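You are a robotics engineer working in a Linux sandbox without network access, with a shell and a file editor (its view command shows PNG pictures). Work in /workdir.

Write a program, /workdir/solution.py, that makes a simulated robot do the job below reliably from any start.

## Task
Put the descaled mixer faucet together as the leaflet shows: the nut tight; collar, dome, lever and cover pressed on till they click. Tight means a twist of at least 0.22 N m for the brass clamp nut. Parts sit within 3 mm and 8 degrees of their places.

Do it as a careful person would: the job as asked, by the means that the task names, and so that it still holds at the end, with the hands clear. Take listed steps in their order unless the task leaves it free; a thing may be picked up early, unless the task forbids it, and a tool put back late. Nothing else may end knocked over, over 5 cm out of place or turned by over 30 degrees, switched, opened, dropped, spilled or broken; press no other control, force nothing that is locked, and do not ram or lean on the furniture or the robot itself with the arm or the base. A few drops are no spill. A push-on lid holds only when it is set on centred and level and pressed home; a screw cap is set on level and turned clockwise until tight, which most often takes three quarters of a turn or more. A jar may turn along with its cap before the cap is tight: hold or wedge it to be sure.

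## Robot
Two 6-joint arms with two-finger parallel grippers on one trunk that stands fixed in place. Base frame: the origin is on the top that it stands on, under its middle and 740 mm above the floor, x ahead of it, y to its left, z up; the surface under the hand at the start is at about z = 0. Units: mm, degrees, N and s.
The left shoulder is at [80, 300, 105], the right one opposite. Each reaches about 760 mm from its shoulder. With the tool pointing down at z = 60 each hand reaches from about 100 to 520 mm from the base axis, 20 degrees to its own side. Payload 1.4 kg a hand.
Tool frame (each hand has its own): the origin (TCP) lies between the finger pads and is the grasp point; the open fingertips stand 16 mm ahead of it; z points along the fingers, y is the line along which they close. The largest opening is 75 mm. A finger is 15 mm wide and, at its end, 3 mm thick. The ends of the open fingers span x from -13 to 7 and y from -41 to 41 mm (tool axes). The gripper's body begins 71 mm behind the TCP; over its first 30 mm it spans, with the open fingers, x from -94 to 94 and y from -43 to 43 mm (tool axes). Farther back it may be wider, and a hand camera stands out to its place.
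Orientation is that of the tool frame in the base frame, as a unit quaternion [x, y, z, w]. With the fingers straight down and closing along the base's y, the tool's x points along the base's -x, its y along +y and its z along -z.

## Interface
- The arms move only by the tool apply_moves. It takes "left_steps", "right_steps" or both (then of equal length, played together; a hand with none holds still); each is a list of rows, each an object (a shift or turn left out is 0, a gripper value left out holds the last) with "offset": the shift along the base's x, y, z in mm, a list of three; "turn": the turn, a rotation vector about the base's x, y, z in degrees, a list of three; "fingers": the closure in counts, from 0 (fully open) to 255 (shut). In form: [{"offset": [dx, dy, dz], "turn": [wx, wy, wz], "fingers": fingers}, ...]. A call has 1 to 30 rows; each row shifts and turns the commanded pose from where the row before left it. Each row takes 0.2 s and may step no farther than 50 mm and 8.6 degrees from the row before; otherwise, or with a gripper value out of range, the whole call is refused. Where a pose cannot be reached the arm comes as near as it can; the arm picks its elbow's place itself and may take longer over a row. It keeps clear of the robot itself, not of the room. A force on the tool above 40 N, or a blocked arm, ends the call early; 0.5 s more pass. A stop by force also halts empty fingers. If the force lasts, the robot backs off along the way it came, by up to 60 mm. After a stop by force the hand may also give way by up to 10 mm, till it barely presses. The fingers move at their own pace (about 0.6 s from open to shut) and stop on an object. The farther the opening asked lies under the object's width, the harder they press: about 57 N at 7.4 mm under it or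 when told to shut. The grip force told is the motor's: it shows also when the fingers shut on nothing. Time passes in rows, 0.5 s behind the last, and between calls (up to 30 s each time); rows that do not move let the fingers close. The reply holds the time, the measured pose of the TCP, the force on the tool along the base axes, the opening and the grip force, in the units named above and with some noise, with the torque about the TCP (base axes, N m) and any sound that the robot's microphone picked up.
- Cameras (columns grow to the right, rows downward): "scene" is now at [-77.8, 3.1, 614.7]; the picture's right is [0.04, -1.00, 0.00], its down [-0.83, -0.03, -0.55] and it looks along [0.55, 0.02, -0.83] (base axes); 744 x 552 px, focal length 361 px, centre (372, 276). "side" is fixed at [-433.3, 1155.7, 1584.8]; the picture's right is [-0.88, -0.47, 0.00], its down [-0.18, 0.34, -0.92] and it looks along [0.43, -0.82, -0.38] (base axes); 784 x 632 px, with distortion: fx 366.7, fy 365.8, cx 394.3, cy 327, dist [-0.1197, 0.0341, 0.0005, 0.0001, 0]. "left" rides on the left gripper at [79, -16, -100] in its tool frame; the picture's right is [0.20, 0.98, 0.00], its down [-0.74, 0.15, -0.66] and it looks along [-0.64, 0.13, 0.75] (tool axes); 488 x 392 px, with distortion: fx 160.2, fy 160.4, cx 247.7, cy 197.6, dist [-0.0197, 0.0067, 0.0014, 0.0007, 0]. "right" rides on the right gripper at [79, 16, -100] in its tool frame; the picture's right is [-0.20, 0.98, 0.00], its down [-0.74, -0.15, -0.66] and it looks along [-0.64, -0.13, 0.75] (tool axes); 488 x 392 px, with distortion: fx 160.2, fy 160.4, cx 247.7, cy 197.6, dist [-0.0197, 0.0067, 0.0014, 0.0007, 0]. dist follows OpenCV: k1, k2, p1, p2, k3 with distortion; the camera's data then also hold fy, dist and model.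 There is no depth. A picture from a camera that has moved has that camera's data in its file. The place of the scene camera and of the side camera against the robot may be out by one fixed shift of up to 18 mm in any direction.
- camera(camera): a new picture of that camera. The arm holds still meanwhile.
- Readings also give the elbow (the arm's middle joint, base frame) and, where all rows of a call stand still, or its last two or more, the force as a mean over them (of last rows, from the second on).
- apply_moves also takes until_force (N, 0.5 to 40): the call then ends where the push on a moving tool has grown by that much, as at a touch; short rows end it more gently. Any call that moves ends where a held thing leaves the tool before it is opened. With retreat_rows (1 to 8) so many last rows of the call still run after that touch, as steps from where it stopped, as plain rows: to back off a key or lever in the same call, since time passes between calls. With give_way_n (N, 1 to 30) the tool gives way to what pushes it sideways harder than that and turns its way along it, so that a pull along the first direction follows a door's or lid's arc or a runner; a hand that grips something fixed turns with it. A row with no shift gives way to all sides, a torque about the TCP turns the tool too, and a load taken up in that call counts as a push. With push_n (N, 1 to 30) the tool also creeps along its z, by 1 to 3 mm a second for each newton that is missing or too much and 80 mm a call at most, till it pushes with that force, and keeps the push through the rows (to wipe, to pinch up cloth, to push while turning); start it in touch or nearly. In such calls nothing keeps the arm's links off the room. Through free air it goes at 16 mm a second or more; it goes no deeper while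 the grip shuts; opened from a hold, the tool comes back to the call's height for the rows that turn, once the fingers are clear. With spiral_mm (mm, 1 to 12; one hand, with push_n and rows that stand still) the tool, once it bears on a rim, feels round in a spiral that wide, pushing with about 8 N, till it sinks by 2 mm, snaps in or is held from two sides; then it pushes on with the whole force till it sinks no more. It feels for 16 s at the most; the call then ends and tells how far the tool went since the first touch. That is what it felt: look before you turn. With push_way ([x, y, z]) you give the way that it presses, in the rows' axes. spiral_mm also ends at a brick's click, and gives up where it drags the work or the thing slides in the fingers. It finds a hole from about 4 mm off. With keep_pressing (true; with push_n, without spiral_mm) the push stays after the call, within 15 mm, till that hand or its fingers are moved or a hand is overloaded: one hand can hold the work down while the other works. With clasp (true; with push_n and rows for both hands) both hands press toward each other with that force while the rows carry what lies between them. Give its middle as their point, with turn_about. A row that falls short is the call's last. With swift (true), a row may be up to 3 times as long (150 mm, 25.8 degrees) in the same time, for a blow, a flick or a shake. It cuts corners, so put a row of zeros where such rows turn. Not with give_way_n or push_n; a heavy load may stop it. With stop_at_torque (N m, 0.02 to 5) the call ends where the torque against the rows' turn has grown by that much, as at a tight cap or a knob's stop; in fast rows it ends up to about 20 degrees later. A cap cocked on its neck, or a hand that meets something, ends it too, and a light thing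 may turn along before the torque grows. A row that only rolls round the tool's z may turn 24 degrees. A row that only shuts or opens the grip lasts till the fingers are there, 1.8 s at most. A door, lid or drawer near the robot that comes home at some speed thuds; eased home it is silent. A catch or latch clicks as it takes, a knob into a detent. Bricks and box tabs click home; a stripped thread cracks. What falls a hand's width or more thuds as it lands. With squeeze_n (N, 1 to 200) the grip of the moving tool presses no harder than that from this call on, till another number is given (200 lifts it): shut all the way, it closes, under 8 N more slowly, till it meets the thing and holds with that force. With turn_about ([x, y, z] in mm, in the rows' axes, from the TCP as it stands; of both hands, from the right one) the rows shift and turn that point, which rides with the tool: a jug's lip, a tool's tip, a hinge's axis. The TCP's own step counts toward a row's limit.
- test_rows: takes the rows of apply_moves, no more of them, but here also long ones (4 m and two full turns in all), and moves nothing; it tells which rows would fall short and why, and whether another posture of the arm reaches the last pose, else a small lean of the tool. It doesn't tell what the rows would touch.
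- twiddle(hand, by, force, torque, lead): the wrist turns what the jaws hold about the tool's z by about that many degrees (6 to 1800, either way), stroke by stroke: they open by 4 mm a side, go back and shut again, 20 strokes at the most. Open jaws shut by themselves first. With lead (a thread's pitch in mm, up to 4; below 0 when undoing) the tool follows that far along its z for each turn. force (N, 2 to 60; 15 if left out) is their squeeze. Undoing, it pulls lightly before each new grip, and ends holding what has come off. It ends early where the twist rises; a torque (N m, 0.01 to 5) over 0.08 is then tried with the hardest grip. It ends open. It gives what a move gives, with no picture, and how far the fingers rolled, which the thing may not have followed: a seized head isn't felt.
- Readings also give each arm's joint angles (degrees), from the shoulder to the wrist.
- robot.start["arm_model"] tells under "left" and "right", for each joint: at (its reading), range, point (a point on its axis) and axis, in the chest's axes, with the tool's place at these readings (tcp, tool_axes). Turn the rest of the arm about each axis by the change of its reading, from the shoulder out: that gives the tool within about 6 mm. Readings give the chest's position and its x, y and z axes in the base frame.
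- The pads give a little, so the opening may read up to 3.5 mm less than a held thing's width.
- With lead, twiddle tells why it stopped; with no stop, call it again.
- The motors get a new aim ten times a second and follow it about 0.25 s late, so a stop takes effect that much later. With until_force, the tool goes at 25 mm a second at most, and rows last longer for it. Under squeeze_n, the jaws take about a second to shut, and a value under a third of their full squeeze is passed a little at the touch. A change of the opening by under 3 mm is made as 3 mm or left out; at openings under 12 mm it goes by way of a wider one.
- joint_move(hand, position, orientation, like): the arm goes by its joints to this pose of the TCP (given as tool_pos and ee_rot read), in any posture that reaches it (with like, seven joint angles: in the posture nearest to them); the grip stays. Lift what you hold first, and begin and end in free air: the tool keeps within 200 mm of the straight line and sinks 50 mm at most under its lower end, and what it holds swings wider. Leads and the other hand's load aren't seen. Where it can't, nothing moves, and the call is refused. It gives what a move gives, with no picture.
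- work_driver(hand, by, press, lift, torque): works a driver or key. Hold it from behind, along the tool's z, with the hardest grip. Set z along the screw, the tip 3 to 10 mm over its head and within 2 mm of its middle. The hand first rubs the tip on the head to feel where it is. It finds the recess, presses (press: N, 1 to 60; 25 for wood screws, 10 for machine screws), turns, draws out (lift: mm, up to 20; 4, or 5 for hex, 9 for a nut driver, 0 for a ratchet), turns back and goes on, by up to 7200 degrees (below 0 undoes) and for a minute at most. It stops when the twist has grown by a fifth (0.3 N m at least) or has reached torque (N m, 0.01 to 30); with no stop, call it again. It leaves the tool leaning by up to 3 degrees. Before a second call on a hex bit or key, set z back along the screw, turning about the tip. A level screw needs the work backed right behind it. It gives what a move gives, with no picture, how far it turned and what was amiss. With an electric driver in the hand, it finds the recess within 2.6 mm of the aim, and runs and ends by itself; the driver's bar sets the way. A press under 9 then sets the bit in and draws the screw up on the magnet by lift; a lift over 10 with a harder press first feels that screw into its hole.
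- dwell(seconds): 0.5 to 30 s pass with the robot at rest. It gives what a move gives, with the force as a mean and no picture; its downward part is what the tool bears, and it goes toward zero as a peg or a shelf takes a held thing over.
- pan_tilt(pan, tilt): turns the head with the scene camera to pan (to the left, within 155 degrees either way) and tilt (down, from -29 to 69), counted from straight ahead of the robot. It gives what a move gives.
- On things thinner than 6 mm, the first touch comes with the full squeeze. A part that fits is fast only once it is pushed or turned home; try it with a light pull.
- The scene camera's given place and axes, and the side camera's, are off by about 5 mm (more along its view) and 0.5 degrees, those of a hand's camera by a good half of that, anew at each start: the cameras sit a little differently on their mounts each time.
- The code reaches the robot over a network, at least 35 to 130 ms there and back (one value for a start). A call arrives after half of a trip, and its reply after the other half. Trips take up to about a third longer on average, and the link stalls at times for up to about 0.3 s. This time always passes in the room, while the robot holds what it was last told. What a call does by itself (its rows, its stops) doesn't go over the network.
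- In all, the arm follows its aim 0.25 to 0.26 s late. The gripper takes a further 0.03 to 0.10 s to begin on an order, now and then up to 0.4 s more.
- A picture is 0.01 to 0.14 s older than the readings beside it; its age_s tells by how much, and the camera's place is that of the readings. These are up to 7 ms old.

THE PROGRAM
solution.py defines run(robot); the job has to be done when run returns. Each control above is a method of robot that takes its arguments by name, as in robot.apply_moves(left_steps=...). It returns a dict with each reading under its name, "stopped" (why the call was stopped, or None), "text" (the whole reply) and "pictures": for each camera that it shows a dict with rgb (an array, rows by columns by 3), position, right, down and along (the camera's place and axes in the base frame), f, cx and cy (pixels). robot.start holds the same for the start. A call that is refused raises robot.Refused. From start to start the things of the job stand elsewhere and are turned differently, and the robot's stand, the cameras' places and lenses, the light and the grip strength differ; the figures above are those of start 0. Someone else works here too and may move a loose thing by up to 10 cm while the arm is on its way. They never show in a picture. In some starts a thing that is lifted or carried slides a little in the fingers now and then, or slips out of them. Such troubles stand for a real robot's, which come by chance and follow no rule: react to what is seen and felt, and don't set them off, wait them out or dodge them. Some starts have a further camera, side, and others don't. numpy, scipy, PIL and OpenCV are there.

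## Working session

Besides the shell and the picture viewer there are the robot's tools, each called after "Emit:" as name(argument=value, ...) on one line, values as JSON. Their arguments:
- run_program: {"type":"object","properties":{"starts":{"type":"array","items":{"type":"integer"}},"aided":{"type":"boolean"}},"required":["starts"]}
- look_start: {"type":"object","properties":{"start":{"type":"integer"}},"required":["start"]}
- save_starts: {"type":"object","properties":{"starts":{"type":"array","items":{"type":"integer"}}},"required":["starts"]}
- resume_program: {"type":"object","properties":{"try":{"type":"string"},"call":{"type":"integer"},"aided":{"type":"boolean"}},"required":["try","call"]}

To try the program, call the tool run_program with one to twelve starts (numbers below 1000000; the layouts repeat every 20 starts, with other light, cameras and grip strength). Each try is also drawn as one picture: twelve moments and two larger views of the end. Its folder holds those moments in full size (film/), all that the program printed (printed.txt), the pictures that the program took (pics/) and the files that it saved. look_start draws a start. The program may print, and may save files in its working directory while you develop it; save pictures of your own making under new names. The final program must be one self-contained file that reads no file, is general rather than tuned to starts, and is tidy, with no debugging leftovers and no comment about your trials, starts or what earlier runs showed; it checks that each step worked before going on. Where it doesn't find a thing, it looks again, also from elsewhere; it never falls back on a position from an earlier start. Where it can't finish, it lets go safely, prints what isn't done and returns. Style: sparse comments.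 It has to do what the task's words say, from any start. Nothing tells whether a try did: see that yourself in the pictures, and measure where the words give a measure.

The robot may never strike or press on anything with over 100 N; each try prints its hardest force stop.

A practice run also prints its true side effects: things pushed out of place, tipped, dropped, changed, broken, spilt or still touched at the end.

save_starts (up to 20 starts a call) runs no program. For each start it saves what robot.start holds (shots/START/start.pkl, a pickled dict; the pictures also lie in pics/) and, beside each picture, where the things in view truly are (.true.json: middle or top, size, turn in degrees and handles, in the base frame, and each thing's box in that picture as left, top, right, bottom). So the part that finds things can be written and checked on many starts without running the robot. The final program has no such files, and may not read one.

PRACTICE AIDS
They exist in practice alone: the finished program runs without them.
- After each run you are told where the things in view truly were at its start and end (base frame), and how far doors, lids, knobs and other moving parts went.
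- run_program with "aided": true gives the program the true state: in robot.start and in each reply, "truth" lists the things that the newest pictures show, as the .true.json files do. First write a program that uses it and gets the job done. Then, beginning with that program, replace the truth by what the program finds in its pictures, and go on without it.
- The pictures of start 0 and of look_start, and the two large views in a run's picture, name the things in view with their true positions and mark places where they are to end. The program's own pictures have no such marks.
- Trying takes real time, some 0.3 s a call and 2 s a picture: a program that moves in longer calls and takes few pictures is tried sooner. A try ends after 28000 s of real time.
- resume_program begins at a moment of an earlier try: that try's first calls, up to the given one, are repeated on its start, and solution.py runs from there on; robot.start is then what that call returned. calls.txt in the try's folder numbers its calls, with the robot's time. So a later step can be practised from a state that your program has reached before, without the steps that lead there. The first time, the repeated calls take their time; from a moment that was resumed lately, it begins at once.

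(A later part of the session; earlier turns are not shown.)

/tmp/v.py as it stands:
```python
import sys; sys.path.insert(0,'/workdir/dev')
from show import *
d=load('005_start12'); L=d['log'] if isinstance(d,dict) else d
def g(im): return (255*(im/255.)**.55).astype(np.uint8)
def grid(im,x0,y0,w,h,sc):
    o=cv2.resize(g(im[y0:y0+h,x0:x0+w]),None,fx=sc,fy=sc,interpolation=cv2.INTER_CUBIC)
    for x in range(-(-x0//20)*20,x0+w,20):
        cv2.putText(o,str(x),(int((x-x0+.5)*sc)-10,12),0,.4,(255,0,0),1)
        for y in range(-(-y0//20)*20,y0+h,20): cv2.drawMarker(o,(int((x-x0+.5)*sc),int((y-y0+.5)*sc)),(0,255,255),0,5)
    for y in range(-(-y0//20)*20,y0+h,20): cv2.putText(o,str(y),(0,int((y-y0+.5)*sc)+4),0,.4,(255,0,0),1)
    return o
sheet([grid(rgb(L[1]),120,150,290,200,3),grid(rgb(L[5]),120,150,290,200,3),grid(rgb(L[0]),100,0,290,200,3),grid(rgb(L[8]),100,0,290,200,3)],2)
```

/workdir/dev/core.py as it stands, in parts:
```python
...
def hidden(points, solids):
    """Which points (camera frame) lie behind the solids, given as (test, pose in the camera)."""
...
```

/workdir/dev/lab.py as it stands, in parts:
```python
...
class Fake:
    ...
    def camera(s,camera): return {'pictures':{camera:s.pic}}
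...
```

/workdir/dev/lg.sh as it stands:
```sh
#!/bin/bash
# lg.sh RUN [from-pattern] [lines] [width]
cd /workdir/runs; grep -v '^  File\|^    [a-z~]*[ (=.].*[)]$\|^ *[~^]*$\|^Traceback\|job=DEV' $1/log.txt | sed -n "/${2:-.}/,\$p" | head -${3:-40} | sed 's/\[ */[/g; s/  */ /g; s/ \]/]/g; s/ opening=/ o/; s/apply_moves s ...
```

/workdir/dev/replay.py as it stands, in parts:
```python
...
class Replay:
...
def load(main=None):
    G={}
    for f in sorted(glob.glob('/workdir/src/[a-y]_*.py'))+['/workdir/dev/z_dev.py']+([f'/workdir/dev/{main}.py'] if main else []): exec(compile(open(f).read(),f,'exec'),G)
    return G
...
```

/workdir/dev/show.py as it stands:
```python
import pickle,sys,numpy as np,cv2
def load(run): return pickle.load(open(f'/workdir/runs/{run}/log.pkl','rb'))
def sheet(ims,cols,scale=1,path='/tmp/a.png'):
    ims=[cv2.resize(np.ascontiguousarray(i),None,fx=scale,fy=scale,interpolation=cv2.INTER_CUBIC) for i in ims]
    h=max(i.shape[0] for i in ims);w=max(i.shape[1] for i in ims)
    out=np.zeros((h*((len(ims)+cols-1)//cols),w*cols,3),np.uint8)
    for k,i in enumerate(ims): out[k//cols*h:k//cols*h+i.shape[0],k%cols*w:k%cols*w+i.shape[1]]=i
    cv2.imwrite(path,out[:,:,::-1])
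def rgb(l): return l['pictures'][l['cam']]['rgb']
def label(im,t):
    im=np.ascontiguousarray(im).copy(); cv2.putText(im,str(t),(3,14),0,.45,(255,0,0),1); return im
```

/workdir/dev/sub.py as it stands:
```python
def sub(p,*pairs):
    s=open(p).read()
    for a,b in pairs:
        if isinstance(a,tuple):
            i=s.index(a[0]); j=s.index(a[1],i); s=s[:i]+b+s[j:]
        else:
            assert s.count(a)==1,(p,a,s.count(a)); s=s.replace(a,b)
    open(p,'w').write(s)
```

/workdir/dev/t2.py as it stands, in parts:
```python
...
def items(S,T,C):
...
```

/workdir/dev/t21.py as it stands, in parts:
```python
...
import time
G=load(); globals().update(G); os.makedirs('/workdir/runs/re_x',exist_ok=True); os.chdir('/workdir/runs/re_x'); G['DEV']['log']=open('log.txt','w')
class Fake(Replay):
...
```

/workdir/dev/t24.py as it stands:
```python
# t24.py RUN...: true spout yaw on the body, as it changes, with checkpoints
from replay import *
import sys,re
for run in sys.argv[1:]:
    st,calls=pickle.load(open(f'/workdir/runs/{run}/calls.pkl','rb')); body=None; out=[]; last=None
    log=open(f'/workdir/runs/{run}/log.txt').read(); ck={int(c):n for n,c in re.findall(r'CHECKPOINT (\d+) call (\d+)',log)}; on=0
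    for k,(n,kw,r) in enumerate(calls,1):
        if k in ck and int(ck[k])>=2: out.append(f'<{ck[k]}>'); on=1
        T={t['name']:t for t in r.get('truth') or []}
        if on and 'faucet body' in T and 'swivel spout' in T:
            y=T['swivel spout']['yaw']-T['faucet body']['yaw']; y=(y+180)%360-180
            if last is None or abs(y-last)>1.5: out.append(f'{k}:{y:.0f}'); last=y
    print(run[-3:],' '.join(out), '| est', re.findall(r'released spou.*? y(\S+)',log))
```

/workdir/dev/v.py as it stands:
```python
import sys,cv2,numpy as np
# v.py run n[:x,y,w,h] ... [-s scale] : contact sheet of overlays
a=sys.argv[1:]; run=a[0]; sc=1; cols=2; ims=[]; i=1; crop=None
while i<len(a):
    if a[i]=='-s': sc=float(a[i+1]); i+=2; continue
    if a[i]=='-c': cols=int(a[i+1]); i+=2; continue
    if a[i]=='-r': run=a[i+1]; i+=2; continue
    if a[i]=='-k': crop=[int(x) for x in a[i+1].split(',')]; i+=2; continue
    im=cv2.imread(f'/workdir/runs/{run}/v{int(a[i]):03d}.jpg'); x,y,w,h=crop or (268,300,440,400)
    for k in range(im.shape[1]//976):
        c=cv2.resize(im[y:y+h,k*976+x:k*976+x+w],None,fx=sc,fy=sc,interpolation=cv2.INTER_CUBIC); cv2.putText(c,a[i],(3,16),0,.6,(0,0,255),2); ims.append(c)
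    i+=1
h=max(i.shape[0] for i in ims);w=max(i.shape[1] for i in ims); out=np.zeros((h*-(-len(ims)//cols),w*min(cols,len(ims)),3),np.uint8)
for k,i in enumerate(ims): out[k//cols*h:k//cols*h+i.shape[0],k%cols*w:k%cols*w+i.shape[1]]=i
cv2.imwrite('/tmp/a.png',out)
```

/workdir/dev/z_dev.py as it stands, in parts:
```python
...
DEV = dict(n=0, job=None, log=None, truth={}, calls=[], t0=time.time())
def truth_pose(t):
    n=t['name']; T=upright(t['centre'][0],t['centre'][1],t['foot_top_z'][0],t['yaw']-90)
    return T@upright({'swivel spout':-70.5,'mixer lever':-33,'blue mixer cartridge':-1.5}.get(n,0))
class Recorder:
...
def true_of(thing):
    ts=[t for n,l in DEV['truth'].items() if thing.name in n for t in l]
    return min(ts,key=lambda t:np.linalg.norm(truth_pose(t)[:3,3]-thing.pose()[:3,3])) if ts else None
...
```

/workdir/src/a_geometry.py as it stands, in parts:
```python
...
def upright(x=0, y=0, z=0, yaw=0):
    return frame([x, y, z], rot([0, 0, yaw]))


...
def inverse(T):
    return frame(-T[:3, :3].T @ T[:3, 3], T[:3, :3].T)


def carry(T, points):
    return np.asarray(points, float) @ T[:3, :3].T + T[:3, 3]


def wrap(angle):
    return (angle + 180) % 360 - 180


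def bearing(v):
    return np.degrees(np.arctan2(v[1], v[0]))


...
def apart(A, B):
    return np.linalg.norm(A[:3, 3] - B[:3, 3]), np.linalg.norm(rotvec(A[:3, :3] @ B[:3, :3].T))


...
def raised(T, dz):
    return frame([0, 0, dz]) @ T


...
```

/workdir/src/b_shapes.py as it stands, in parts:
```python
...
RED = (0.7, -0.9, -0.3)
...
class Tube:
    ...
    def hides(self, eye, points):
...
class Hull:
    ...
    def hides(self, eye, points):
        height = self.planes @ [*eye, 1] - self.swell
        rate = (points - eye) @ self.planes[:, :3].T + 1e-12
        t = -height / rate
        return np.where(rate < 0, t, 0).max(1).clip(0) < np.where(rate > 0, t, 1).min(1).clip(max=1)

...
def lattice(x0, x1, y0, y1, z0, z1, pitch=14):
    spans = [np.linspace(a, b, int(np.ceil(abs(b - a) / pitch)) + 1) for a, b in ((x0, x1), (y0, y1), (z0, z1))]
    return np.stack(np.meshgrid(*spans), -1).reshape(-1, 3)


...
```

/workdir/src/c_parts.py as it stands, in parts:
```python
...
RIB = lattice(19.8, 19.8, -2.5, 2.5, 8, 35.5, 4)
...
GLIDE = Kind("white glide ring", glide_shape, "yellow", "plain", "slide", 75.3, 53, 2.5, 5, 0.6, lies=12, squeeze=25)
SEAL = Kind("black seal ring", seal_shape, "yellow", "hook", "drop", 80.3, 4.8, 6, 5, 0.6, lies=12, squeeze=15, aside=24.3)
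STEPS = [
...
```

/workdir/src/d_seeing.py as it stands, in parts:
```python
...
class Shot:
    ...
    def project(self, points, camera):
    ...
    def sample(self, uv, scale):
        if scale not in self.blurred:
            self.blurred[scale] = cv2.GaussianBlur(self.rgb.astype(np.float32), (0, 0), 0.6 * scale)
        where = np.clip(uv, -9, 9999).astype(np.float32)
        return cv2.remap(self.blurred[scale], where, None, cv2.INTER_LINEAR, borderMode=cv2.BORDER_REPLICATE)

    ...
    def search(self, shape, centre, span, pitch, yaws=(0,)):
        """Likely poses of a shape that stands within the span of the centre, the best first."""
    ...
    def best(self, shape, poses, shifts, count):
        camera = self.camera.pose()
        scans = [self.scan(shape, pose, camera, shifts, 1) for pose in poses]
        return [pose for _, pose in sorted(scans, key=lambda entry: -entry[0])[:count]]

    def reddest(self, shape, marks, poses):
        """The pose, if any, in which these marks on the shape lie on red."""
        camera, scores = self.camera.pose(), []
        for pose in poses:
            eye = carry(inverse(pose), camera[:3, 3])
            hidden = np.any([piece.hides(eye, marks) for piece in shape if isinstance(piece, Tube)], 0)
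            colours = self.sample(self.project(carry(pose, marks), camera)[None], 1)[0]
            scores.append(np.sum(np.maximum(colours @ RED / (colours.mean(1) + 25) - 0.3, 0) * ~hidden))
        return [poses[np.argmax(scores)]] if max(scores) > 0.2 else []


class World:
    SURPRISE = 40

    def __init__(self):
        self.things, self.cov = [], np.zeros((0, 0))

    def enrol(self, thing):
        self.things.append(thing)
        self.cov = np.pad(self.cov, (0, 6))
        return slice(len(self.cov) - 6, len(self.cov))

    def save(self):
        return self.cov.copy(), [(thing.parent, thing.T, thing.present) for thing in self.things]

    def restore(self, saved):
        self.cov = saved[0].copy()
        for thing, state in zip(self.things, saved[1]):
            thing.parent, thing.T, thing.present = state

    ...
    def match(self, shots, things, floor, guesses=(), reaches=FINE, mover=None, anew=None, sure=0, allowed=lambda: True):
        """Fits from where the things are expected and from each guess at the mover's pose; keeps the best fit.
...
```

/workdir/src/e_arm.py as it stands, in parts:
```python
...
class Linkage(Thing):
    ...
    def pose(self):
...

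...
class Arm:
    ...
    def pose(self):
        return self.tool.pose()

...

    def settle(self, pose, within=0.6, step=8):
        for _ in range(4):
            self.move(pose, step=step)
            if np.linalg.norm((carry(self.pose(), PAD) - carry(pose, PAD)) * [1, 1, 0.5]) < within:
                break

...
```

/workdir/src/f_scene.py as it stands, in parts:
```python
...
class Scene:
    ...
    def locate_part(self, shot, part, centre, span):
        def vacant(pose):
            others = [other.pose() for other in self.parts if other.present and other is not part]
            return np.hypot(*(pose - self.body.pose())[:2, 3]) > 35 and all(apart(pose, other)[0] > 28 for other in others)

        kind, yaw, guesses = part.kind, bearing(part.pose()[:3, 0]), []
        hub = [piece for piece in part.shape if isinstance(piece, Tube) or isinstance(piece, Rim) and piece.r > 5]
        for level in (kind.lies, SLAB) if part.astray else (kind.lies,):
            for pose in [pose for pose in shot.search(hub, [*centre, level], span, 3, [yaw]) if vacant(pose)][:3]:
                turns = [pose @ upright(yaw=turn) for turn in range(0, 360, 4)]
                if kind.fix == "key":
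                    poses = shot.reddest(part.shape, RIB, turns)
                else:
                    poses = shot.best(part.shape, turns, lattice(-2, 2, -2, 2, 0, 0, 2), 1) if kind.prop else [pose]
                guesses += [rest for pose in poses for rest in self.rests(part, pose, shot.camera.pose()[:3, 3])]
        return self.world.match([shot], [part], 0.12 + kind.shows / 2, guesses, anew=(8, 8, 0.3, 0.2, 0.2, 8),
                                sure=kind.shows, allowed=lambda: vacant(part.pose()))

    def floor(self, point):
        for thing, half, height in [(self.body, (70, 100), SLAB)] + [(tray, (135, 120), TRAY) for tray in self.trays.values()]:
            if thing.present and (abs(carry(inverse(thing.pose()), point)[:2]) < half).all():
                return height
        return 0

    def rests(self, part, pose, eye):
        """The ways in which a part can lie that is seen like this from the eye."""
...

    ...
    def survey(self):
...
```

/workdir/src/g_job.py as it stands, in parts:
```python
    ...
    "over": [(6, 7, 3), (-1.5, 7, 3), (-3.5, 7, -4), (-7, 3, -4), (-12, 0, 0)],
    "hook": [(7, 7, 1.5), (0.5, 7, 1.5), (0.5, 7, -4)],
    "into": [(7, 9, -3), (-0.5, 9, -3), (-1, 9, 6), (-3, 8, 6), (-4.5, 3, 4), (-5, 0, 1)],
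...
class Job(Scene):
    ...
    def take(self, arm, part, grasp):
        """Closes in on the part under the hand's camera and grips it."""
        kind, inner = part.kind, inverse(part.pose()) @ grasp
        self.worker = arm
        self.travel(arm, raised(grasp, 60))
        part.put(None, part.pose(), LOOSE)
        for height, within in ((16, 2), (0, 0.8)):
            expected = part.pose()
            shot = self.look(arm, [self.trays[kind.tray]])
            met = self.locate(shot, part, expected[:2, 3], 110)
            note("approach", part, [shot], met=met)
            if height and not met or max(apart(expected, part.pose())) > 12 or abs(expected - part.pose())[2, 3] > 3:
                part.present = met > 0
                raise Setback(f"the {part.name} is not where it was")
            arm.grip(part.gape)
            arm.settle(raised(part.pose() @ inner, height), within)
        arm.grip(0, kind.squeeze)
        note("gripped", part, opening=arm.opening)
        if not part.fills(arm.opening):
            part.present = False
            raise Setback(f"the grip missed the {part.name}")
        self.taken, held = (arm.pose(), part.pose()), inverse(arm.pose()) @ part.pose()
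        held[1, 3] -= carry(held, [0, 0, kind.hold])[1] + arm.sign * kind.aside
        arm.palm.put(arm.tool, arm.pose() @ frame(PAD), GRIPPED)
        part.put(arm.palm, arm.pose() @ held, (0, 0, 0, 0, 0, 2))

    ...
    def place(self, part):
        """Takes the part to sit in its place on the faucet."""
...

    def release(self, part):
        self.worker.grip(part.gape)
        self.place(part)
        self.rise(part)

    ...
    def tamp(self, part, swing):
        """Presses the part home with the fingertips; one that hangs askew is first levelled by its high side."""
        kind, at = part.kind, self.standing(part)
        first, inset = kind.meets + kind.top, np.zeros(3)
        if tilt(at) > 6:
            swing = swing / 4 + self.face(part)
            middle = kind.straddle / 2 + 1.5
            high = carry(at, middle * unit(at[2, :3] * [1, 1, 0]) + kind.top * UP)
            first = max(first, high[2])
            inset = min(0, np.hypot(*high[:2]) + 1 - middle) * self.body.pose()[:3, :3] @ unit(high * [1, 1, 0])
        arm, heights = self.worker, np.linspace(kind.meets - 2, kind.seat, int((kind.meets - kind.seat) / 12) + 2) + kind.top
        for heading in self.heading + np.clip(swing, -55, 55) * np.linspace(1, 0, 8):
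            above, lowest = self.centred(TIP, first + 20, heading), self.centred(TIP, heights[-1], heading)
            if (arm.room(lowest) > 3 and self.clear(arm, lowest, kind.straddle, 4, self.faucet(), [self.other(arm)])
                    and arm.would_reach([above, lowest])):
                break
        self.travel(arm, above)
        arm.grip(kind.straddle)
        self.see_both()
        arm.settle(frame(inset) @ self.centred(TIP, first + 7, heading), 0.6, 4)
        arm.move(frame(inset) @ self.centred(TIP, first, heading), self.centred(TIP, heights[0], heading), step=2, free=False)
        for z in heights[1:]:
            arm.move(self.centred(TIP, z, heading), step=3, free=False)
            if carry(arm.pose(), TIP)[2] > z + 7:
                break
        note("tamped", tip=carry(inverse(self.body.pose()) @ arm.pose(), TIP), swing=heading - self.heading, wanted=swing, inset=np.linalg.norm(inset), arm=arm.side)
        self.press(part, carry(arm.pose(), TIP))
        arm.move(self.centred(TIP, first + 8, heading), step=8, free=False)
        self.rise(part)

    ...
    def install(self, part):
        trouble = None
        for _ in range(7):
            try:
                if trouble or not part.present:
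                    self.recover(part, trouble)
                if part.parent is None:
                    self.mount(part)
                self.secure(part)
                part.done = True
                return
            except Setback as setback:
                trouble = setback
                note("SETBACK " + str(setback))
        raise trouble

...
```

```bash
cd /workdir; python - <<'E'
import sys; sys.path.insert(0,'/workdir/dev')
from sub import sub
sub('/workdir/src/g_job.py',
('''    "hook": [(7, 7, 1.5), (0.5, 7, 1.5), (0.5, 7, -4)],''','''    "hook": [(9, 12, 2), (1, 12, 2), (1, 12, -3.5), (-2, 5, -3), (-4.5, 1, -2)],'''),
('''        arm, heights = self.worker, np.linspace(kind.meets - 2''','''        self.place(part)
        arm, heights = self.worker, np.linspace(kind.meets - 2'''),
('''            arm.settle(raised(part.pose() @ inner, height), within)''','''            arm.settle(raised(part.pose() @ inner, height), within, plumb=1 if kind.aside else 0.5)'''),
)
sub('/workdir/src/e_arm.py',
('''    def settle(self, pose, within=0.6, step=8):
        for _ in range(4):''','''    def settle(self, pose, within=0.6, step=8, plumb=0.5):
        """Moves to the pose again until the pads are near enough; plumb weighs their miss in height."""
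        for _ in range(5):'''),
('''* [1, 1, 0.5]) < within''','''* [1, 1, plumb]) < within'''))
sub('/workdir/src/c_parts.py',('80.3, 4.8, 6, 5,','80.3, 4.8, 8.8, 5,'))
E
grep "find" runs/029_start228/log.txt | sed 's/\[ */[/g; s/  */ /g; s/ \]/]/g; s/joints=.*//' | cut -c1-200 | head -30; for s in 224 225 226 227 229 230 231 232 237 238 239; do echo $s $(grep -c "find" runs/029_start$s/log.txt) $(grep "find" runs/029_start$s/log.txt | grep -n -o "cart.[0-9]*([^)]*)" | head -1); done
```

```text
[8] find | body.77(20,-3,0,-6) #1 
[20] find | body.00 yell.69(0,-4,0,2) #4 
[24] find | body.77(9,-5,0,-2) yell.69(4,-4,0,-1) WR.90(6,-5,0) BR.88(2,-5,0) BR.88(4,-4,0) WR.88(3,-5,0) coll.62(5,-3,0) nut.80(2,-3,0) #5 
[28] find | body.00 yell.72(4,-4,0,-1) #6 
[32] find | body.76(9,-5,0,-2) yell.68(4,-4,0,-1) #7 
[36] find | body.70(9,-5,0,-2) yell.67(4,-4,0,-1) #8 
[40] find | body.71(7,-4,0,-1) oran.69(11,-3,0,-1) #9 
[44] find | body.68(7,-4,0,-1) oran.71(10,-3,0,-1) spou.52(13,-3,0,-4) dome.45(10,-4,0) leve.60(10,-2,0,-1) cove.93(9,-1,0) #10 
[420] find | body.74(8,-4,0,0) yell.69(5,-3,0,0) #60 
[424] find | body.00 yell.73(5,-3,0,0) #61 
[428] find | body.72(8,-4,0,0) yell.70(5,-3,0,0) oran.72(10,-28,0,-2) #62 
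[432] find | body.65(8,-4,0,0) yell.71(5,-3,0,0) #63 
[436] find | body.73(7,-4,0,0) yell.71(5,-3,0,0) #64 
[440] find | body.00 yell.75(5,-3,0,0) #65 
[444] find | body.67(7,-4,0,0) yell.71(5,-3,0,0) oran.66(9,-15,0,-1) #66 
[448] find | body.00 yell.74(5,-3,0,0) #67 
[452] find | body.72(7,-4,0,-1) yell.71(5,-3,0,0) oran.70(9,-16,0,-1) #68 
[456] find | body.72(7,-4,0,-1) yell.68(5,-3,0,0) oran.68(8,-15,0,0) #69 
[460] find | body.69(7,-4,0,-1) yell.66(5,-3,0,0) oran.64(8,-13,0,0) #70 
[464] find | body.00 yell.68(5,-3,0,0) #71 
[471] find | body.75(7,-4,0,-1) yell.70(5,-3,0,0) #72 
[475] find | body.00 yell.72(5,-3,0,0) #73 
[479] find | body.71(7,-4,0,-1) yell.71(5,-3,0,0) oran.60(8,-13,0,0) #74 
[483] find | body.65(7,-4,0,-1) yell.71(5,-3,0,0) #75 
[487] find | body.74(7,-4,0,-1) yell.70(5,-3,0,0) #76 
[491] find | body.00 yell.75(5,-3,0,0) #77 
[495] find | body.65(7,-4,0,-1) yell.72(5,-3,0,0) oran.63(8,-13,0,0) #78 
[499] find | body.00 yell.74(5,-3,0,0) #79 
[503] find | body.74(7,-4,0,-1) yell.71(5,-3,0,0) oran.61(8,-13,0,0) #80 
[507] find | body.72(7,-4,0,-1) yell.69(5,-3,0,0) oran.75(8,-13,0,0) #81 
224 22 22:cart.59(-5,-5,0,-1)
225 62
226 6 4:cart.48(11,5,0,0)
227 24 20:cart.56(-14,-7,0,-1)
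229 6 4:cart.49(0,1,0,-2)
230 85
231 20 20:cart.52(-20,-4,0,-1)
232 22 22:cart.55(0,3,0,0)
237 21 21:cart.60(9,3,0,0)
238 22 22:cart.61(2,8,0,3)
239 64
```

```bash
cd /workdir; python dev/v.py 029_start228 -c 3 -s 0.55 -k 0,0,976,784 5 6 7 8 60 65 66 68 70
```

```text
(no output)
```

View /tmp/a.png

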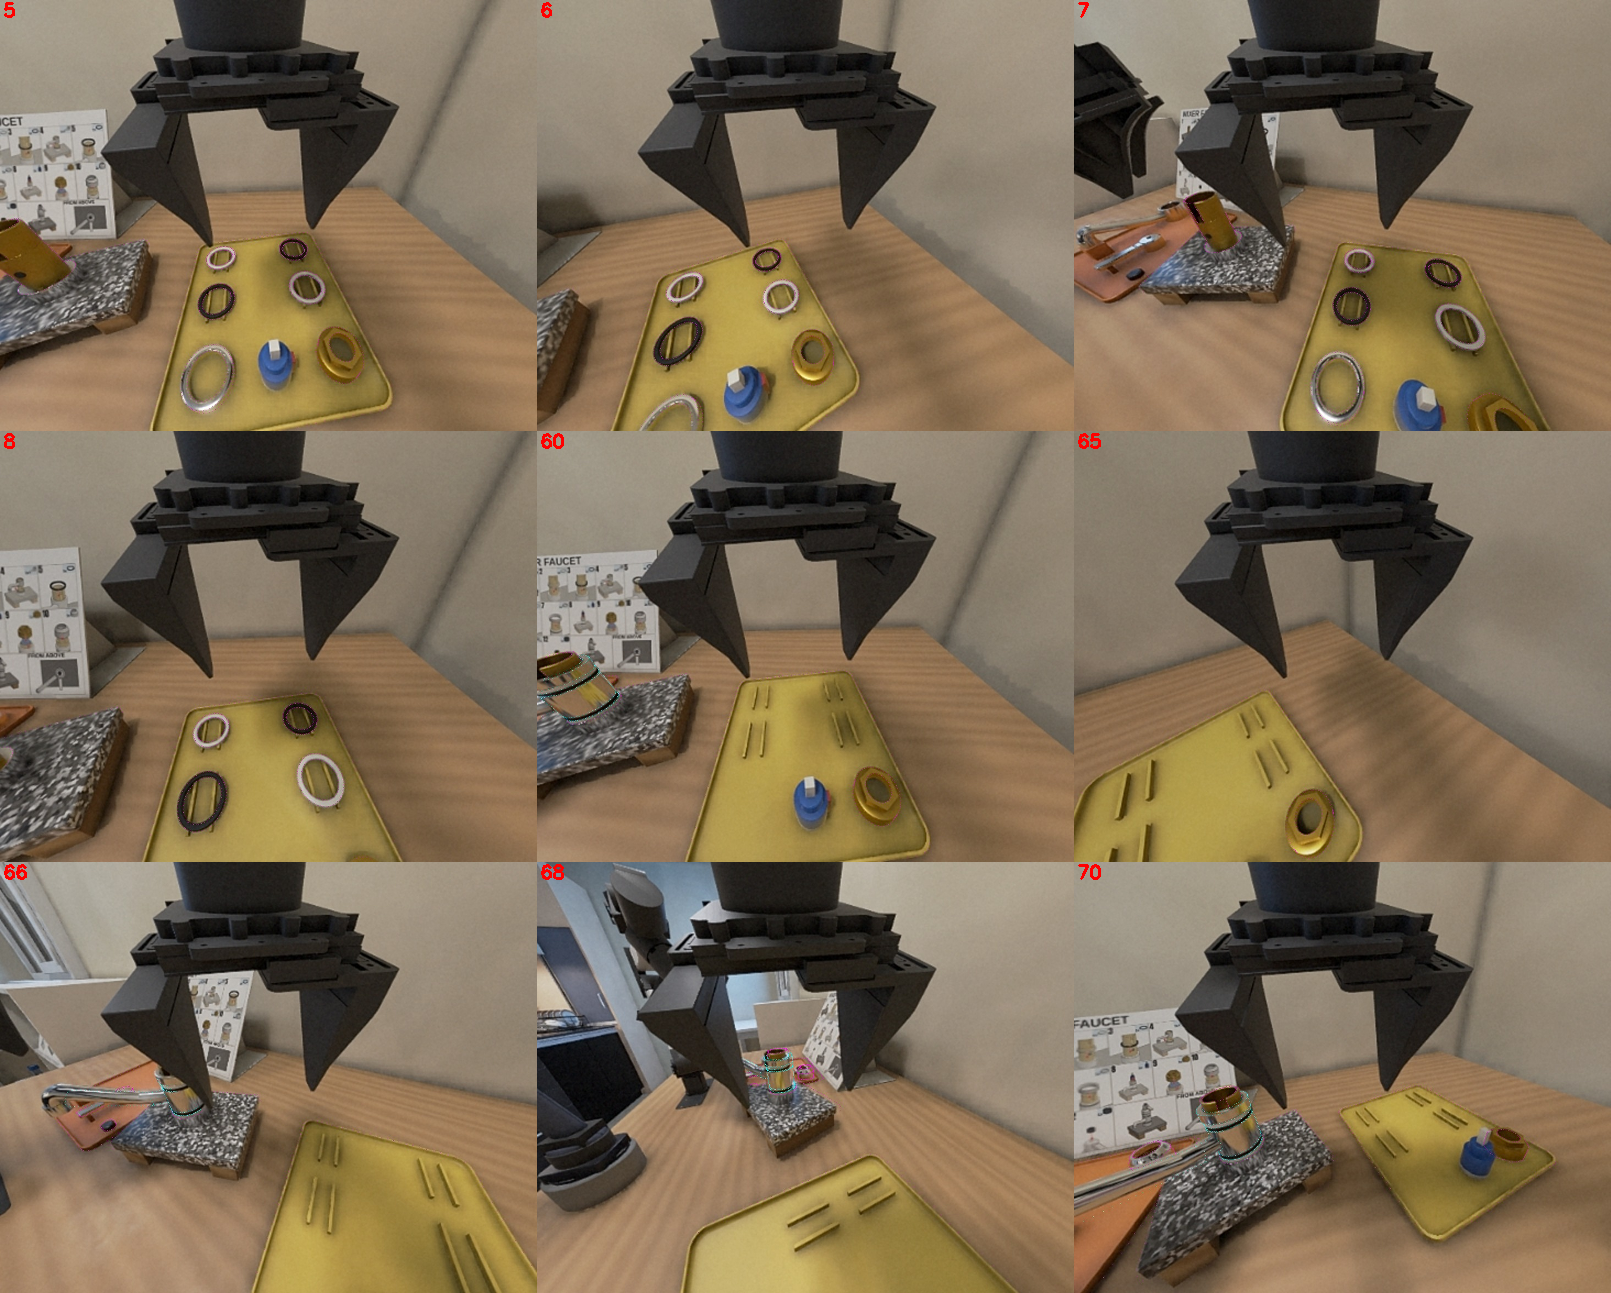

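```bash
cd /workdir/dev; export OMP_NUM_THREADS=1; cat > t27.py <<'E'
# t27.py RUN...: cartridge detection during the survey
from replay import *
import sys
for run in sys.argv[1:]:
    G=load(); globals().update({k:v for k,v in G.items() if k[0]!='_'})
    os.makedirs('/workdir/runs/re_x',exist_ok=True); os.chdir('/workdir/runs/re_x'); DEV['log']=open('log.txt','w')
    rec=Recorder(Replay(run)); job=DEV['job']=Job(rec); old=job.locate_part; crops=[]
    def lp(shot,part,centre,span):
        if part.kind.fix=='key':
            P=truth_pose(true_of(part)); cam=shot.camera.pose(); uv=shot.project(carry(P,[0,0,25]),cam)
            hub=[p for p in part.shape if isinstance(p,Tube) or isinstance(p,Rim) and p.r>5]
            poses=shot.search(hub,[*centre,4],span,3,[180])[:3]
            out=[]
            for pose in poses:
                if apart(pose,P)[0]>30: out.append('x'); continue
                sc=[]
                for turn in range(0,360,4):
                    T=pose@upright(yaw=turn); eye=carry(inverse(T),cam[:3,3]); hid=np.any([p.hides(eye,RIB) for p in part.shape if isinstance(p,Tube)],0)
                    c=shot.sample(shot.project(carry(T,RIB),cam)[None],1)[0]; v=(c@RED/(c.mean(1)+25))*~hid; sc.append((np.maximum(v-.3,0).sum(),v.max(),wrap(bearing(T[:3,0])-bearing(P[:3,0]))))
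                b=max(sc); sv=job.world.save(); m=job.world.match([shot],[part],0.1,[pose@upright(yaw=bearing(P[:3,0])-180)],anew=(8,8,.3,.2,.2,8),sure=0.1); job.world.restore(sv)
                out.append(f"red {b[0]:.2f} max {b[1]:.2f} dyaw {b[2]:.0f} met {m:.2f}")
            print(run[-3:],uv.round(),'eye',carry(inverse(P),cam[:3,3]).round(),out)
            u,v=uv.astype(int); im=np.pad(shot.rgb,((60,60),(60,60),(0,0)))[max(v+30,0):v+90,max(u+30,0):u+90]
            if im.shape[:2]==(60,60): cv2.imwrite(f'c_{run[-3:]}_{len(crops)}.png',im[::-1,::-1,::-1]); crops.append(1)
        return old(shot,part,centre,span)
    job.locate_part=lp
    try: job.survey()
    except Exception as e: print('EXC',repr(e))
E
rm -f /workdir/runs/re_x/c_*; (python t27.py 029_start228 029_start224 029_start227 > /tmp/o1 2>&1 & python t27.py 029_start231 029_start232 029_start237 029_start238 > /tmp/o2 2>&1; wait); cat /tmp/o1 /tmp/o2
```

```text
Traceback (most recent call last):
  File "/workdir/dev/t27.py", line 7, in <module>
    rec=Recorder(Replay(run)); job=DEV['job']=Job(rec); old=job.locate_part; crops=[]
                 ~~~~~~^^^^^
  File "/workdir/dev/replay.py", line 5, in __init__
    def __init__(s,run): s.start,s.calls=pickle.load(open(f'/workdir/runs/{run}/calls.pkl','rb')); s.k=0
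                                                     ~~~~^^^^^^^^^^^^^^^^^^^^^^^^^^^^^^^^^^^^^^^
FileNotFoundError: [Errno 2] No such file or directory: '/workdir/runs/<function run at 0x7f08b452e5c0>/calls.pkl'
Traceback (most recent call last):
  File "/workdir/dev/t27.py", line 7, in <module>
    rec=Recorder(Replay(run)); job=DEV['job']=Job(rec); old=job.locate_part; crops=[]
                 ~~~~~~^^^^^
  File "/workdir/dev/replay.py", line 5, in __init__
    def __init__(s,run): s.start,s.calls=pickle.load(open(f'/workdir/runs/{run}/calls.pkl','rb')); s.k=0
                                                     ~~~~^^^^^^^^^^^^^^^^^^^^^^^^^^^^^^^^^^^^^^^
FileNotFoundError: [Errno 2] No such file or directory: '/workdir/runs/<function run at 0x7f50ec00e5c0>/calls.pkl'
```

```bash
cd /workdir/dev; export OMP_NUM_THREADS=1; sed -i "s/if k\[0\]!='_'})/if k[0]!='_' and k!='run'})/" t27.py; (python t27.py 029_start228 029_start224 029_start227 > /tmp/o1 2>&1 & python t27.py 029_start231 029_start232 029_start237 029_start238 > /tmp/o2 2>&1; wait); cat /tmp/o1 /tmp/o2
```

```text
228 [239.  57.] eye [ -4. -63. 259.] ['red 0.00 max 0.22 dyaw -14 met 0.56', 'red 0.00 max 0.17 dyaw -14 met 0.61', 'red 0.00 max 0.13 dyaw -6 met 0.56']
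228 [299.  29.] eye [ 42. -67. 262.] ['red 0.00 max 0.30 dyaw -2 met 0.49', 'red 0.00 max 0.30 dyaw -14 met 0.49', 'red 0.00 max 0.30 dyaw 18 met 0.00']
228 [180.  15.] eye [-45. -42. 261.] ['red 0.05 max 0.35 dyaw -10 met 0.58', 'red 0.02 max 0.32 dyaw 2 met 0.58', 'x']
228 [234. -85.] eye [  5.  13. 264.] ['x', 'x', 'x']
224 [225.  62.] eye [-32. -66. 264.] ['red 0.01 max 0.31 dyaw -18 met 0.56', 'red 0.01 max 0.31 dyaw -14 met 0.56', 'x']
224 [281.   7.] eye [ 22. -50. 265.] ['red 0.19 max 0.34 dyaw 6 met 0.52', 'red 0.14 max 0.32 dyaw 6 met 0.52', 'x']
224 [169.  64.] eye [-78. -70. 266.] ['red 0.00 max 0.22 dyaw -18 met 0.65', 'red 0.00 max 0.27 dyaw -14 met 0.66', 'x']
224 [196. -39.] eye [-28.   5. 261.] ['x', 'x', 'x']
224 [246. 118.] eye [ -35. -143.  268.] ['red 0.00 max 0.13 dyaw -14 met 0.63', 'red 0.00 max 0.20 dyaw -22 met 0.63', 'x']
227 [224.  57.] eye [-31. -15. 286.] ['red 0.00 max 0.19 dyaw -3 met 0.61', 'red 0.00 max 0.18 dyaw 5 met 0.62', 'red 0.00 max -0.00 dyaw 69 met 0.61']
227 [273.  -2.] eye [ 35.  -5. 287.] ['red 0.00 max 0.21 dyaw -27 met 0.75', 'x', 'x']
227 [164.  47.] eye [-94. -11. 286.] ['red 0.00 max -0.00 dyaw 69 met 0.59', 'red 0.00 max -0.00 dyaw 69 met 0.60', 'red 0.00 max -0.00 dyaw 69 met 0.59']
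227 [201. -13.] eye [-32.  -2. 270.] ['x', 'x', 'x']
227 [245. 115.] eye [-40. -90. 286.] ['red 0.00 max 0.11 dyaw 9 met 0.57', 'red 0.00 max 0.12 dyaw 5 met 0.57', 'red 0.00 max 0.09 dyaw -7 met 0.58']
231 [224.  64.] eye [-35. -18. 279.] ['red 0.00 max 0.10 dyaw 3 met 0.55', 'red 0.00 max 0.12 dyaw -13 met 0.55', 'red 0.00 max 0.12 dyaw -17 met 0.55']
231 [274.  18.] eye [ 30. -16. 280.] ['red 0.00 max 0.17 dyaw -5 met 0.63', 'x', 'red 0.00 max -0.00 dyaw 179 met 0.00']
231 [162.  60.] eye [-102.  -15.  282.] ['red 0.00 max -0.00 dyaw 71 met 0.60', 'red 0.00 max -0.00 dyaw 71 met 0.60', 'red 0.00 max -0.00 dyaw 71 met 0.60']
231 [201.   8.] eye [-40.  -8. 264.] ['red 0.00 max -0.00 dyaw 63 met 0.43', 'red 0.00 max -0.00 dyaw 63 met 0.42', 'x']
231 [242. 121.] eye [-49. -95. 281.] ['red 0.00 max 0.04 dyaw -5 met 0.51', 'red 0.00 max 0.04 dyaw -9 met 0.51', 'red 0.00 max 0.04 dyaw 3 met 0.51']
232 [233.  68.] eye [-10. -73. 267.] ['red 0.00 max 0.19 dyaw -11 met 0.56', 'red 0.00 max 0.17 dyaw -15 met 0.56', 'x']
232 [287.  28.] eye [ 33. -62. 268.] ['red 0.00 max 0.30 dyaw 5 met 0.50', 'red 0.00 max 0.30 dyaw 1 met 0.50', 'x']
232 [181.  38.] eye [-47. -61. 266.] ['red 0.00 max 0.23 dyaw 5 met 0.53', 'red 0.00 max 0.22 dyaw -7 met 0.53', 'x']
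232 [223. -52.] eye [ -6.   4. 268.] ['x', 'x', 'x']
232 [241. 115.] eye [   2. -148.  269.] ['red 0.00 max 0.08 dyaw -11 met 0.55', 'red 0.00 max 0.08 dyaw -7 met 0.55', 'x']
237 [215.  63.] eye [-45. -56. 265.] ['red 0.00 max 0.15 dyaw 9 met 0.59', 'red 0.00 max 0.15 dyaw -19 met 0.60', 'red 0.00 max 0.01 dyaw -23 met 0.60']
237 [265.  16.] eye [  6. -44. 266.] ['red 0.00 max 0.19 dyaw 9 met 0.53', 'red 0.00 max 0.19 dyaw -7 met 0.53', 'x']
237 [156.  54.] eye [-91. -61. 267.] ['red 0.00 max 0.20 dyaw 1 met 0.68', 'red 0.00 max 0.18 dyaw -3 met 0.68', 'red 0.00 max -0.00 dyaw 109 met 0.68']
237 [179. -57.] eye [-39.  17. 267.] ['x', 'x', 'x']
237 [236. 115.] eye [ -51. -136.  269.] ['red 0.00 max 0.13 dyaw -11 met 0.65', 'red 0.00 max 0.13 dyaw -7 met 0.65', 'red 0.00 max 0.13 dyaw -43 met 0.66']
238 [229.  62.] eye [-11. -71. 266.] ['red 0.00 max 0.19 dyaw 0 met 0.54', 'red 0.00 max 0.19 dyaw 0 met 0.54', 'x']
238 [285.  37.] eye [ 35. -64. 269.] ['red 0.00 max 0.27 dyaw -8 met 0.47', 'red 0.00 max 0.25 dyaw 36 met 0.47', 'x']
238 [167.  43.] eye [-59. -68. 266.] ['red 0.00 max 0.25 dyaw 8 met 0.58', 'red 0.00 max 0.24 dyaw 12 met 0.58', 'x']
238 [218. -50.] eye [-10.   3. 268.] ['x', 'x', 'x']
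238 [241. 121.] eye [   3. -150.  266.] ['red 0.00 max 0.11 dyaw -12 met 0.61', 'red 0.00 max 0.11 dyaw 8 met 0.61', 'x']
```

```bash
cd /workdir; export OMP_NUM_THREADS=1; python - <<'E'
import sys; sys.path.insert(0,'/workdir/dev')
from sub import sub
sub('/workdir/src/d_seeing.py',
(('    def reddest(self','\n\nclass World'),'''    def rib_pose(self, shape, pose):
        """The pose turned so that its rib lies on red; if none shows, so that the rib is hidden."""
        camera, poses = self.camera.pose(), [pose @ upright(yaw=turn) for turn in range(0, 360, 4)]
        eyes = [carry(inverse(turned), camera[:3, 3]) for turned in poses]
        shown = ~np.array([np.any([piece.hides(eye, RIB) for piece in shape if isinstance(piece, Tube)], 0) for eye in eyes])
        colours = self.sample(self.project(np.array([carry(turned, RIB) for turned in poses]), camera), 1)
        red = colours @ RED / (colours.mean(-1) + 25)
        scores = (np.maximum(red - max(np.median(red[shown]), 0) - 0.05, 0) * shown).sum(1)
        if scores.max() > 0.15:
            return poses[scores.argmax()]
        return pose if shown[0].mean() < 0.5 else pose @ upright(yaw=bearing(-eyes[0]))
'''))
sub('/workdir/src/f_scene.py',
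(('''                turns = [pose @ upright(yaw=turn)''','''    def floor('''),'''                if kind.fix == "key":
                    pose = shot.rib_pose(part.shape, pose)
                elif kind.prop:
                    turns = [pose @ upright(yaw=turn) for turn in range(0, 360, 4)]
                    pose, = shot.best(part.shape, turns, lattice(-2, 2, -2, 2, 0, 0, 2), 1)
                guesses += self.rests(part, pose, shot.camera.pose()[:3, 3])
        return self.world.match([shot], [part], 0.12 + kind.shows / 2, guesses, anew=(8, 8, 0.3, 0.2, 0.2, 8),
                                sure=kind.shows, allowed=plausible)

'''),
('''        kind, yaw, guesses = part.kind,''','''        def plausible():
            near = [guess for guess in guesses if apart(guess, part.pose())[0] < 15 and kind.fix == "key"]
            return vacant(part.pose()) and (not near or apart(near[0], part.pose())[1] < 30)

        kind, yaw, guesses = part.kind,'''))
sub('/workdir/src/g_job.py',('''        for _ in range(7):
            try:''','''        for _ in range(9):
            try:'''))
E
cd dev; cat > t27.py <<'E'
# t27.py RUN...: cartridge detection during the survey (every view anew)
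from replay import *
import sys
for run in sys.argv[1:]:
    G=load(); globals().update({k:v for k,v in G.items() if k[0]!='_' and k!='run'})
    os.makedirs('/workdir/runs/re_x',exist_ok=True); os.chdir('/workdir/runs/re_x'); DEV['log']=open('log.txt','w')
    rec=Recorder(Replay(run)); job=DEV['job']=Job(rec); old=job.locate_part; out=[]
    def lp(shot,part,centre,span):
        if part.kind.fix=='key':
            sv=job.world.save(); m=old(shot,part,centre,span); P=truth_pose(true_of(part))
            out.append(f"{m:.2f}:{apart(P,part.pose())[0]:.0f}mm,{wrap(bearing(part.pose()[:3,0])-bearing(P[:3,0])):.0f}d" if m else '-'); job.world.restore(sv); return 0
        return old(shot,part,centre,span)
    job.locate_part=lp
    try: job.survey()
    except Exception as e: print('EXC',repr(e))
    print(run,*out)
E
(python t27.py 029_start228 029_start224 029_start227 > /tmp/o1 2>&1 & python t27.py 029_start231 029_start232 029_start237 029_start238 > /tmp/o2 2>&1; wait); cat /tmp/o1 /tmp/o2; python t24.py 029_start238; python moved.py 029_start238
```

```text
029_start228 0.56:5mm,-2d 0.49:4mm,-3d 0.59:5mm,-1d -
029_start224 0.56:8mm,-3d 0.53:7mm,4d 0.66:8mm,-2d - 0.63:8mm,-4d
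029_start227 0.62:18mm,-3d 0.82:16mm,-43d 0.59:18mm,-3d - 0.56:18mm,51d
029_start231 0.56:21mm,-2d 0.63:21mm,-1d 0.59:21mm,-2d 0.46:21mm,-15d 0.52:21mm,66d
029_start232 0.56:2mm,-1d 0.51:3mm,1d 0.54:2mm,2d - 0.54:2mm,92d
029_start237 0.59:7mm,-0d 0.53:8mm,-0d 0.68:8mm,1d - 0.65:8mm,-1d
029_start238 0.54:9mm,1d 0.47:10mm,-5d 0.59:9mm,2d - 0.62:9mm,9d
238 <2> 203:-48 <3> <4> <5> <6> <7> <8> <9> <10> | est ['-53.9']
029_start238 body@186[ 6 -6  0]y0t0 body@190[ 5 -5  0]y0t0
```

```bash
cd /workdir; dev/lg.sh 029_start238 "plan spou" 22 200; cat dev/t20.py; python dev/t20.py 029_start238 spout 178 204 | cut -c1-220
```

```text
[145] plan spou at [426.5 358.2 4.] t0.0 y-178.0 arm=left heading=29.0 lean=26.0 post=-39.4 room=25.2
[151] approach spou at [425.1 358.1 3.9] t0.0 y-178.3 T[440 345 4] t0 y-180 | oran.64 #27 met=0.56
[155] approach spou at [425.1 357.9 3.9] t0.0 y-178.3 T[440 345 4] t0 y-180 | oran.62 #28 met=0.43
[160] gripped spou at [425.1 357.9 3.9] t0.0 y-178.3 o53.2
[162] lifted spou at [426.1 358.5 55.4] t11.1 y179.2 p[2 0 1][0 -12 1] T[437 345 19] t13 y-174 | #29 met=0.51 o52.8
CHECKPOINT 2a call 164 cpu 27
[166] align spou on [-7.1 2.6 167.3] t5.2 y-54.9 p[1 0 1][0 -13 1] T[-4 2 149] t7 y-48 b.59 b.72 #30 met=0.54 o52.8
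[176] align spou on [-0.2 1.4 165.7] t5.1 y-54.8 p[2 0 1][0 -13 1] T[2 0 148] t6 y-48 b.59 b.75 #31 met=0.5 o52.8
[188] depth spou on [-0.9 -1.8 155.1] t2.3 y-55.5 p[1 0 1][0 -13 1] T[2 1 147] t4 y-49 b.61 b.78 #32 met=0.53 o52.8
[189] WEDGED spou on [-2.4 -0.1 154.4] t2.4 y-55.2
[197] pressed n=5 z=112.1 force=8.5
[203] released spou on [0.5 0.4 85.] t0.4 y-53.9 T[1 0 81] t2 y-48 b.59 b.75 #33 met=0.5 fast=0 lean=123.3
CHECKPOINT 2 call 203 cpu 35
[204] plan BR at [452.9 -334.5 12.] t0.0 y180.0 arm=right heading=-5.0 lean=26.0 post=44.0 room=22.1
[210] approach BR at [453.1 -334.8 11.9] t0.0 y180.0 T[450 -347 12] t0 y178 | yell.72 #34 met=0.88
[213] approach BR at [453.2 -334.3 11.9] t0.0 y180.0 T[450 -347 12] t0 y178 | yell.62 #35 met=0.86
[219] gripped BR at [453.2 -334.3 11.9] t0.0 y180.0 o5.3
[221] lifted BR at [455.9 -334. 69.8] t4.8 y180.0 p[0 0 0][-4 1 2] T[452 -345 66] t6 y176 | #36 met=0.9 o5.3
CHECKPOINT 3a call 223 cpu 37
[225] align BR on [14.5 -9.2 174.2] t0.3 y60.2 p[0 -1 0][-4 1 2] T[15 -9 174] t0 y58 b.58 b.58 #37 met=0.82 o5.3
[234] align BR on [0.6 -0.7 165.2] t0.2 y60.1 p[0 -1 0][-4 1 2] T[1 -1 164] t0 y58 b.56 b.57 #38 met=0.76 o5.3
[248] released BR on [-0.3 -0.2 126.2] t0.4 y60.0 T[0 0 125] t2 y58 b.64 b.70 #39 met=0.7 fast=0 lean=50.2
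from replay import *
import sys
from scipy.spatial.transform import Rotation as Ro
run,name,lo,hi=sys.argv[1],sys.argv[2],int(sys.argv[3]),int(sys.argv[4])
st,calls=pickle.load(open(f'/workdir/runs/{run}/calls.pkl','rb'))
for k,(n,kw,r) in list(enumerate(calls,1))[lo-1:hi]:
    if n=='test_rows': continue
    t=[t for t in r.get('truth') or [] if name in t['name']]
    s='left' if 'left_steps' in kw or kw.get('camera')=='left' else 'right'
    print(k,n[:5],s[0],r.get(s+'_tool_pos'),r.get(s+'_opening'),r.get(s+'_grasp_force'),r.get(s+'_ft_force'),r.get(s+'_moment'),[(x['centre'],x['foot_top_z'],x['yaw'],x['tilt']) for x in t][:1])
178 apply l [372.8, -6.8, 204.4] 52.8 52.1 [9.9, -10.4, 6.0] [-0.01, -0.03, 0.11] [([343.0, 66.0, 193.0], [150.0, 236.0], -151.0, 5)]
179 apply l [371.9, -6.0, 204.9] 52.8 51.9 [8.7, -10.1, 5.8] [-0.02, -0.05, 0.08] [([342.0, 67.0, 194.0], [151.0, 237.0], -151.0, 5)]
180 apply l [373.0, -6.3, 209.3] 52.8 52.5 [4.9, -5.1, 1.2] [-0.03, -0.14, 0.11] [([343.0, 66.0, 197.0], [153.0, 242.0], -152.0, 5)]
182 apply l [366.3, -2.7, 206.8] 52.8 52.6 [9.5, -9.4, 5.9] [-0.12, 0.03, -0.1] [([338.0, 70.0, 191.0], [143.0, 240.0], -151.0, 8)]
183 apply l [366.3, -2.5, 206.7] 52.8 52.4 [5.8, -5.6, 0.3] [-0.19, 0.05, 0.02] [([338.0, 70.0, 192.0], [143.0, 240.0], -151.0, 8)]
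184 apply l [366.3, -2.5, 206.8] 52.8 52.1 [6.6, -5.0, 1.9] [-0.19, 0.04, 0.01] [([337.0, 70.0, 192.0], [143.0, 240.0], -151.0, 8)]
185 apply l [366.2, -2.5, 206.9] 52.8 52.3 [6.5, -5.6, 1.9] [-0.15, 0.04, 0.04] [([337.0, 70.0, 192.0], [143.0, 240.0], -151.0, 8)]
186 apply l [377.7, -11.9, 196.5] 52.8 52.0 [-18.1, 18.5, -15.3] [-1.32, -1.4, 0.12] [([349.0, 61.0, 189.0], [147.0, 231.0], -152.0, 4)]
187 camer l None None None None None [([349.0, 61.0, 189.0], [147.0, 231.0], -152.0, 4)]
188 camer r None None None None None [([349.0, 61.0, 189.0], [147.0, 231.0], -152.0, 4)]
189 apply l [378.2, -14.1, 196.1] 52.6 52.2 [-18.3, 20.4, -13.8] [-1.29, -1.2, -0.05] [([350.0, 60.0, 189.0], [149.0, 230.0], -152.0, 3)]
190 apply l [382.5, -18.6, 192.2] 52.6 52.7 [8.9, -8.0, 3.4] [-0.04, -0.06, -0.07] [([354.0, 56.0, 183.0], [143.0, 223.0], -151.0, 3)]
191 apply l [385.9, -21.0, 180.8] 52.6 52.3 [12.2, -9.8, 5.6] [-0.13, 0.04, -0.09] [([357.0, 53.0, 173.0], [135.0, 211.0], -151.0, 2)]
192 apply l [385.2, -22.7, 168.1] 52.6 52.1 [3.5, -2.7, 2.5] [-0.11, 0.0, -0.08] [([357.0, 53.0, 164.0], [128.0, 200.0], -151.0, 1)]
193 apply l [385.8, -21.9, 155.5] 52.6 52.2 [13.1, -11.4, 4.2] [-0.09, 0.03, 0.09] [([358.0, 53.0, 150.0], [114.0, 186.0], -151.0, 1)]
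194 apply l [385.7, -22.2, 146.6] 52.6 52.1 [13.2, -11.4, 3.9] [-0.08, 0.0, -0.04] [([358.0, 53.0, 142.0], [106.0, 177.0], -151.0, 1)]
195 apply l [385.6, -22.5, 135.7] 52.6 52.3 [6.4, -5.7, -1.5] [-0.12, 0.0, -0.06] [([358.0, 53.0, 130.0], [94.0, 167.0], -151.0, 1)]
196 apply l [385.6, -23.0, 125.8] 52.6 52.0 [11.5, -10.8, 3.8] [-0.02, 0.0, -0.08] [([358.0, 53.0, 121.0], [85.0, 156.0], -151.0, 1)]
197 apply l [386.1, -22.2, 122.6] 52.6 52.0 [1.3, -1.5, 8.5] [-0.01, 0.15, -0.01] [([358.0, 53.0, 120.0], [85.0, 156.0], -151.0, 1)]
198 apply l [386.9, -21.7, 124.6] 52.6 52.1 [-1.9, 2.8, -3.5] [-0.11, -0.03, 0.01] [([358.0, 53.0, 121.0], [85.0, 156.0], -151.0, 1)]
199 apply l [386.8, -22.0, 124.9] 74.8 0.0 [1.6, -1.9, 0.4] [0.01, 0.04, 0.06] [([358.0, 53.0, 119.0], [81.0, 157.0], -151.0, 2)]
200 apply l [384.3, -17.0, 226.8] 74.8 0.1 [8.7, -8.0, 7.7] [0.02, 0.15, -0.13] [([358.0, 53.0, 119.0], [81.0, 157.0], -151.0, 2)]
201 apply l [384.2, -17.0, 226.9] 74.8 0.1 [8.4, -7.4, 7.8] [-0.01, 0.15, -0.06] [([358.0, 53.0, 119.0], [81.0, 157.0], -151.0, 2)]
202 camer l None None None None None [([358.0, 53.0, 119.0], [81.0, 157.0], -151.0, 2)]
203 camer r None None None None None [([358.0, 53.0, 119.0], [81.0, 157.0], -151.0, 2)]
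```

```bash
cd /workdir; export OMP_NUM_THREADS=1; grep -n "hook\"" src/g_job.py | head -3; grep -n "rib_pose" src/*.py; python dev/v.py 029_start238 -c 3 -s 0.55 -k 0,0,976,784 29 31 33 38
```

```text
13:    "hook": [(9, 12, 2), (1, 12, 2), (1, 12, -3.5), (-2, 5, -3), (-4.5, 1, -2)],
219:        side = {"hook": -self.worker.sign * level[:3, 1], "into": ahead}.get(part.kind.entry, -ahead)
283:            twist = 0 if kind.entry in ("hook", "on") else self.sinks(part)
src/d_seeing.py:144:    def rib_pose(self, shape, pose):
src/f_scene.py:145:                    pose = shot.rib_pose(part.shape, pose)
```

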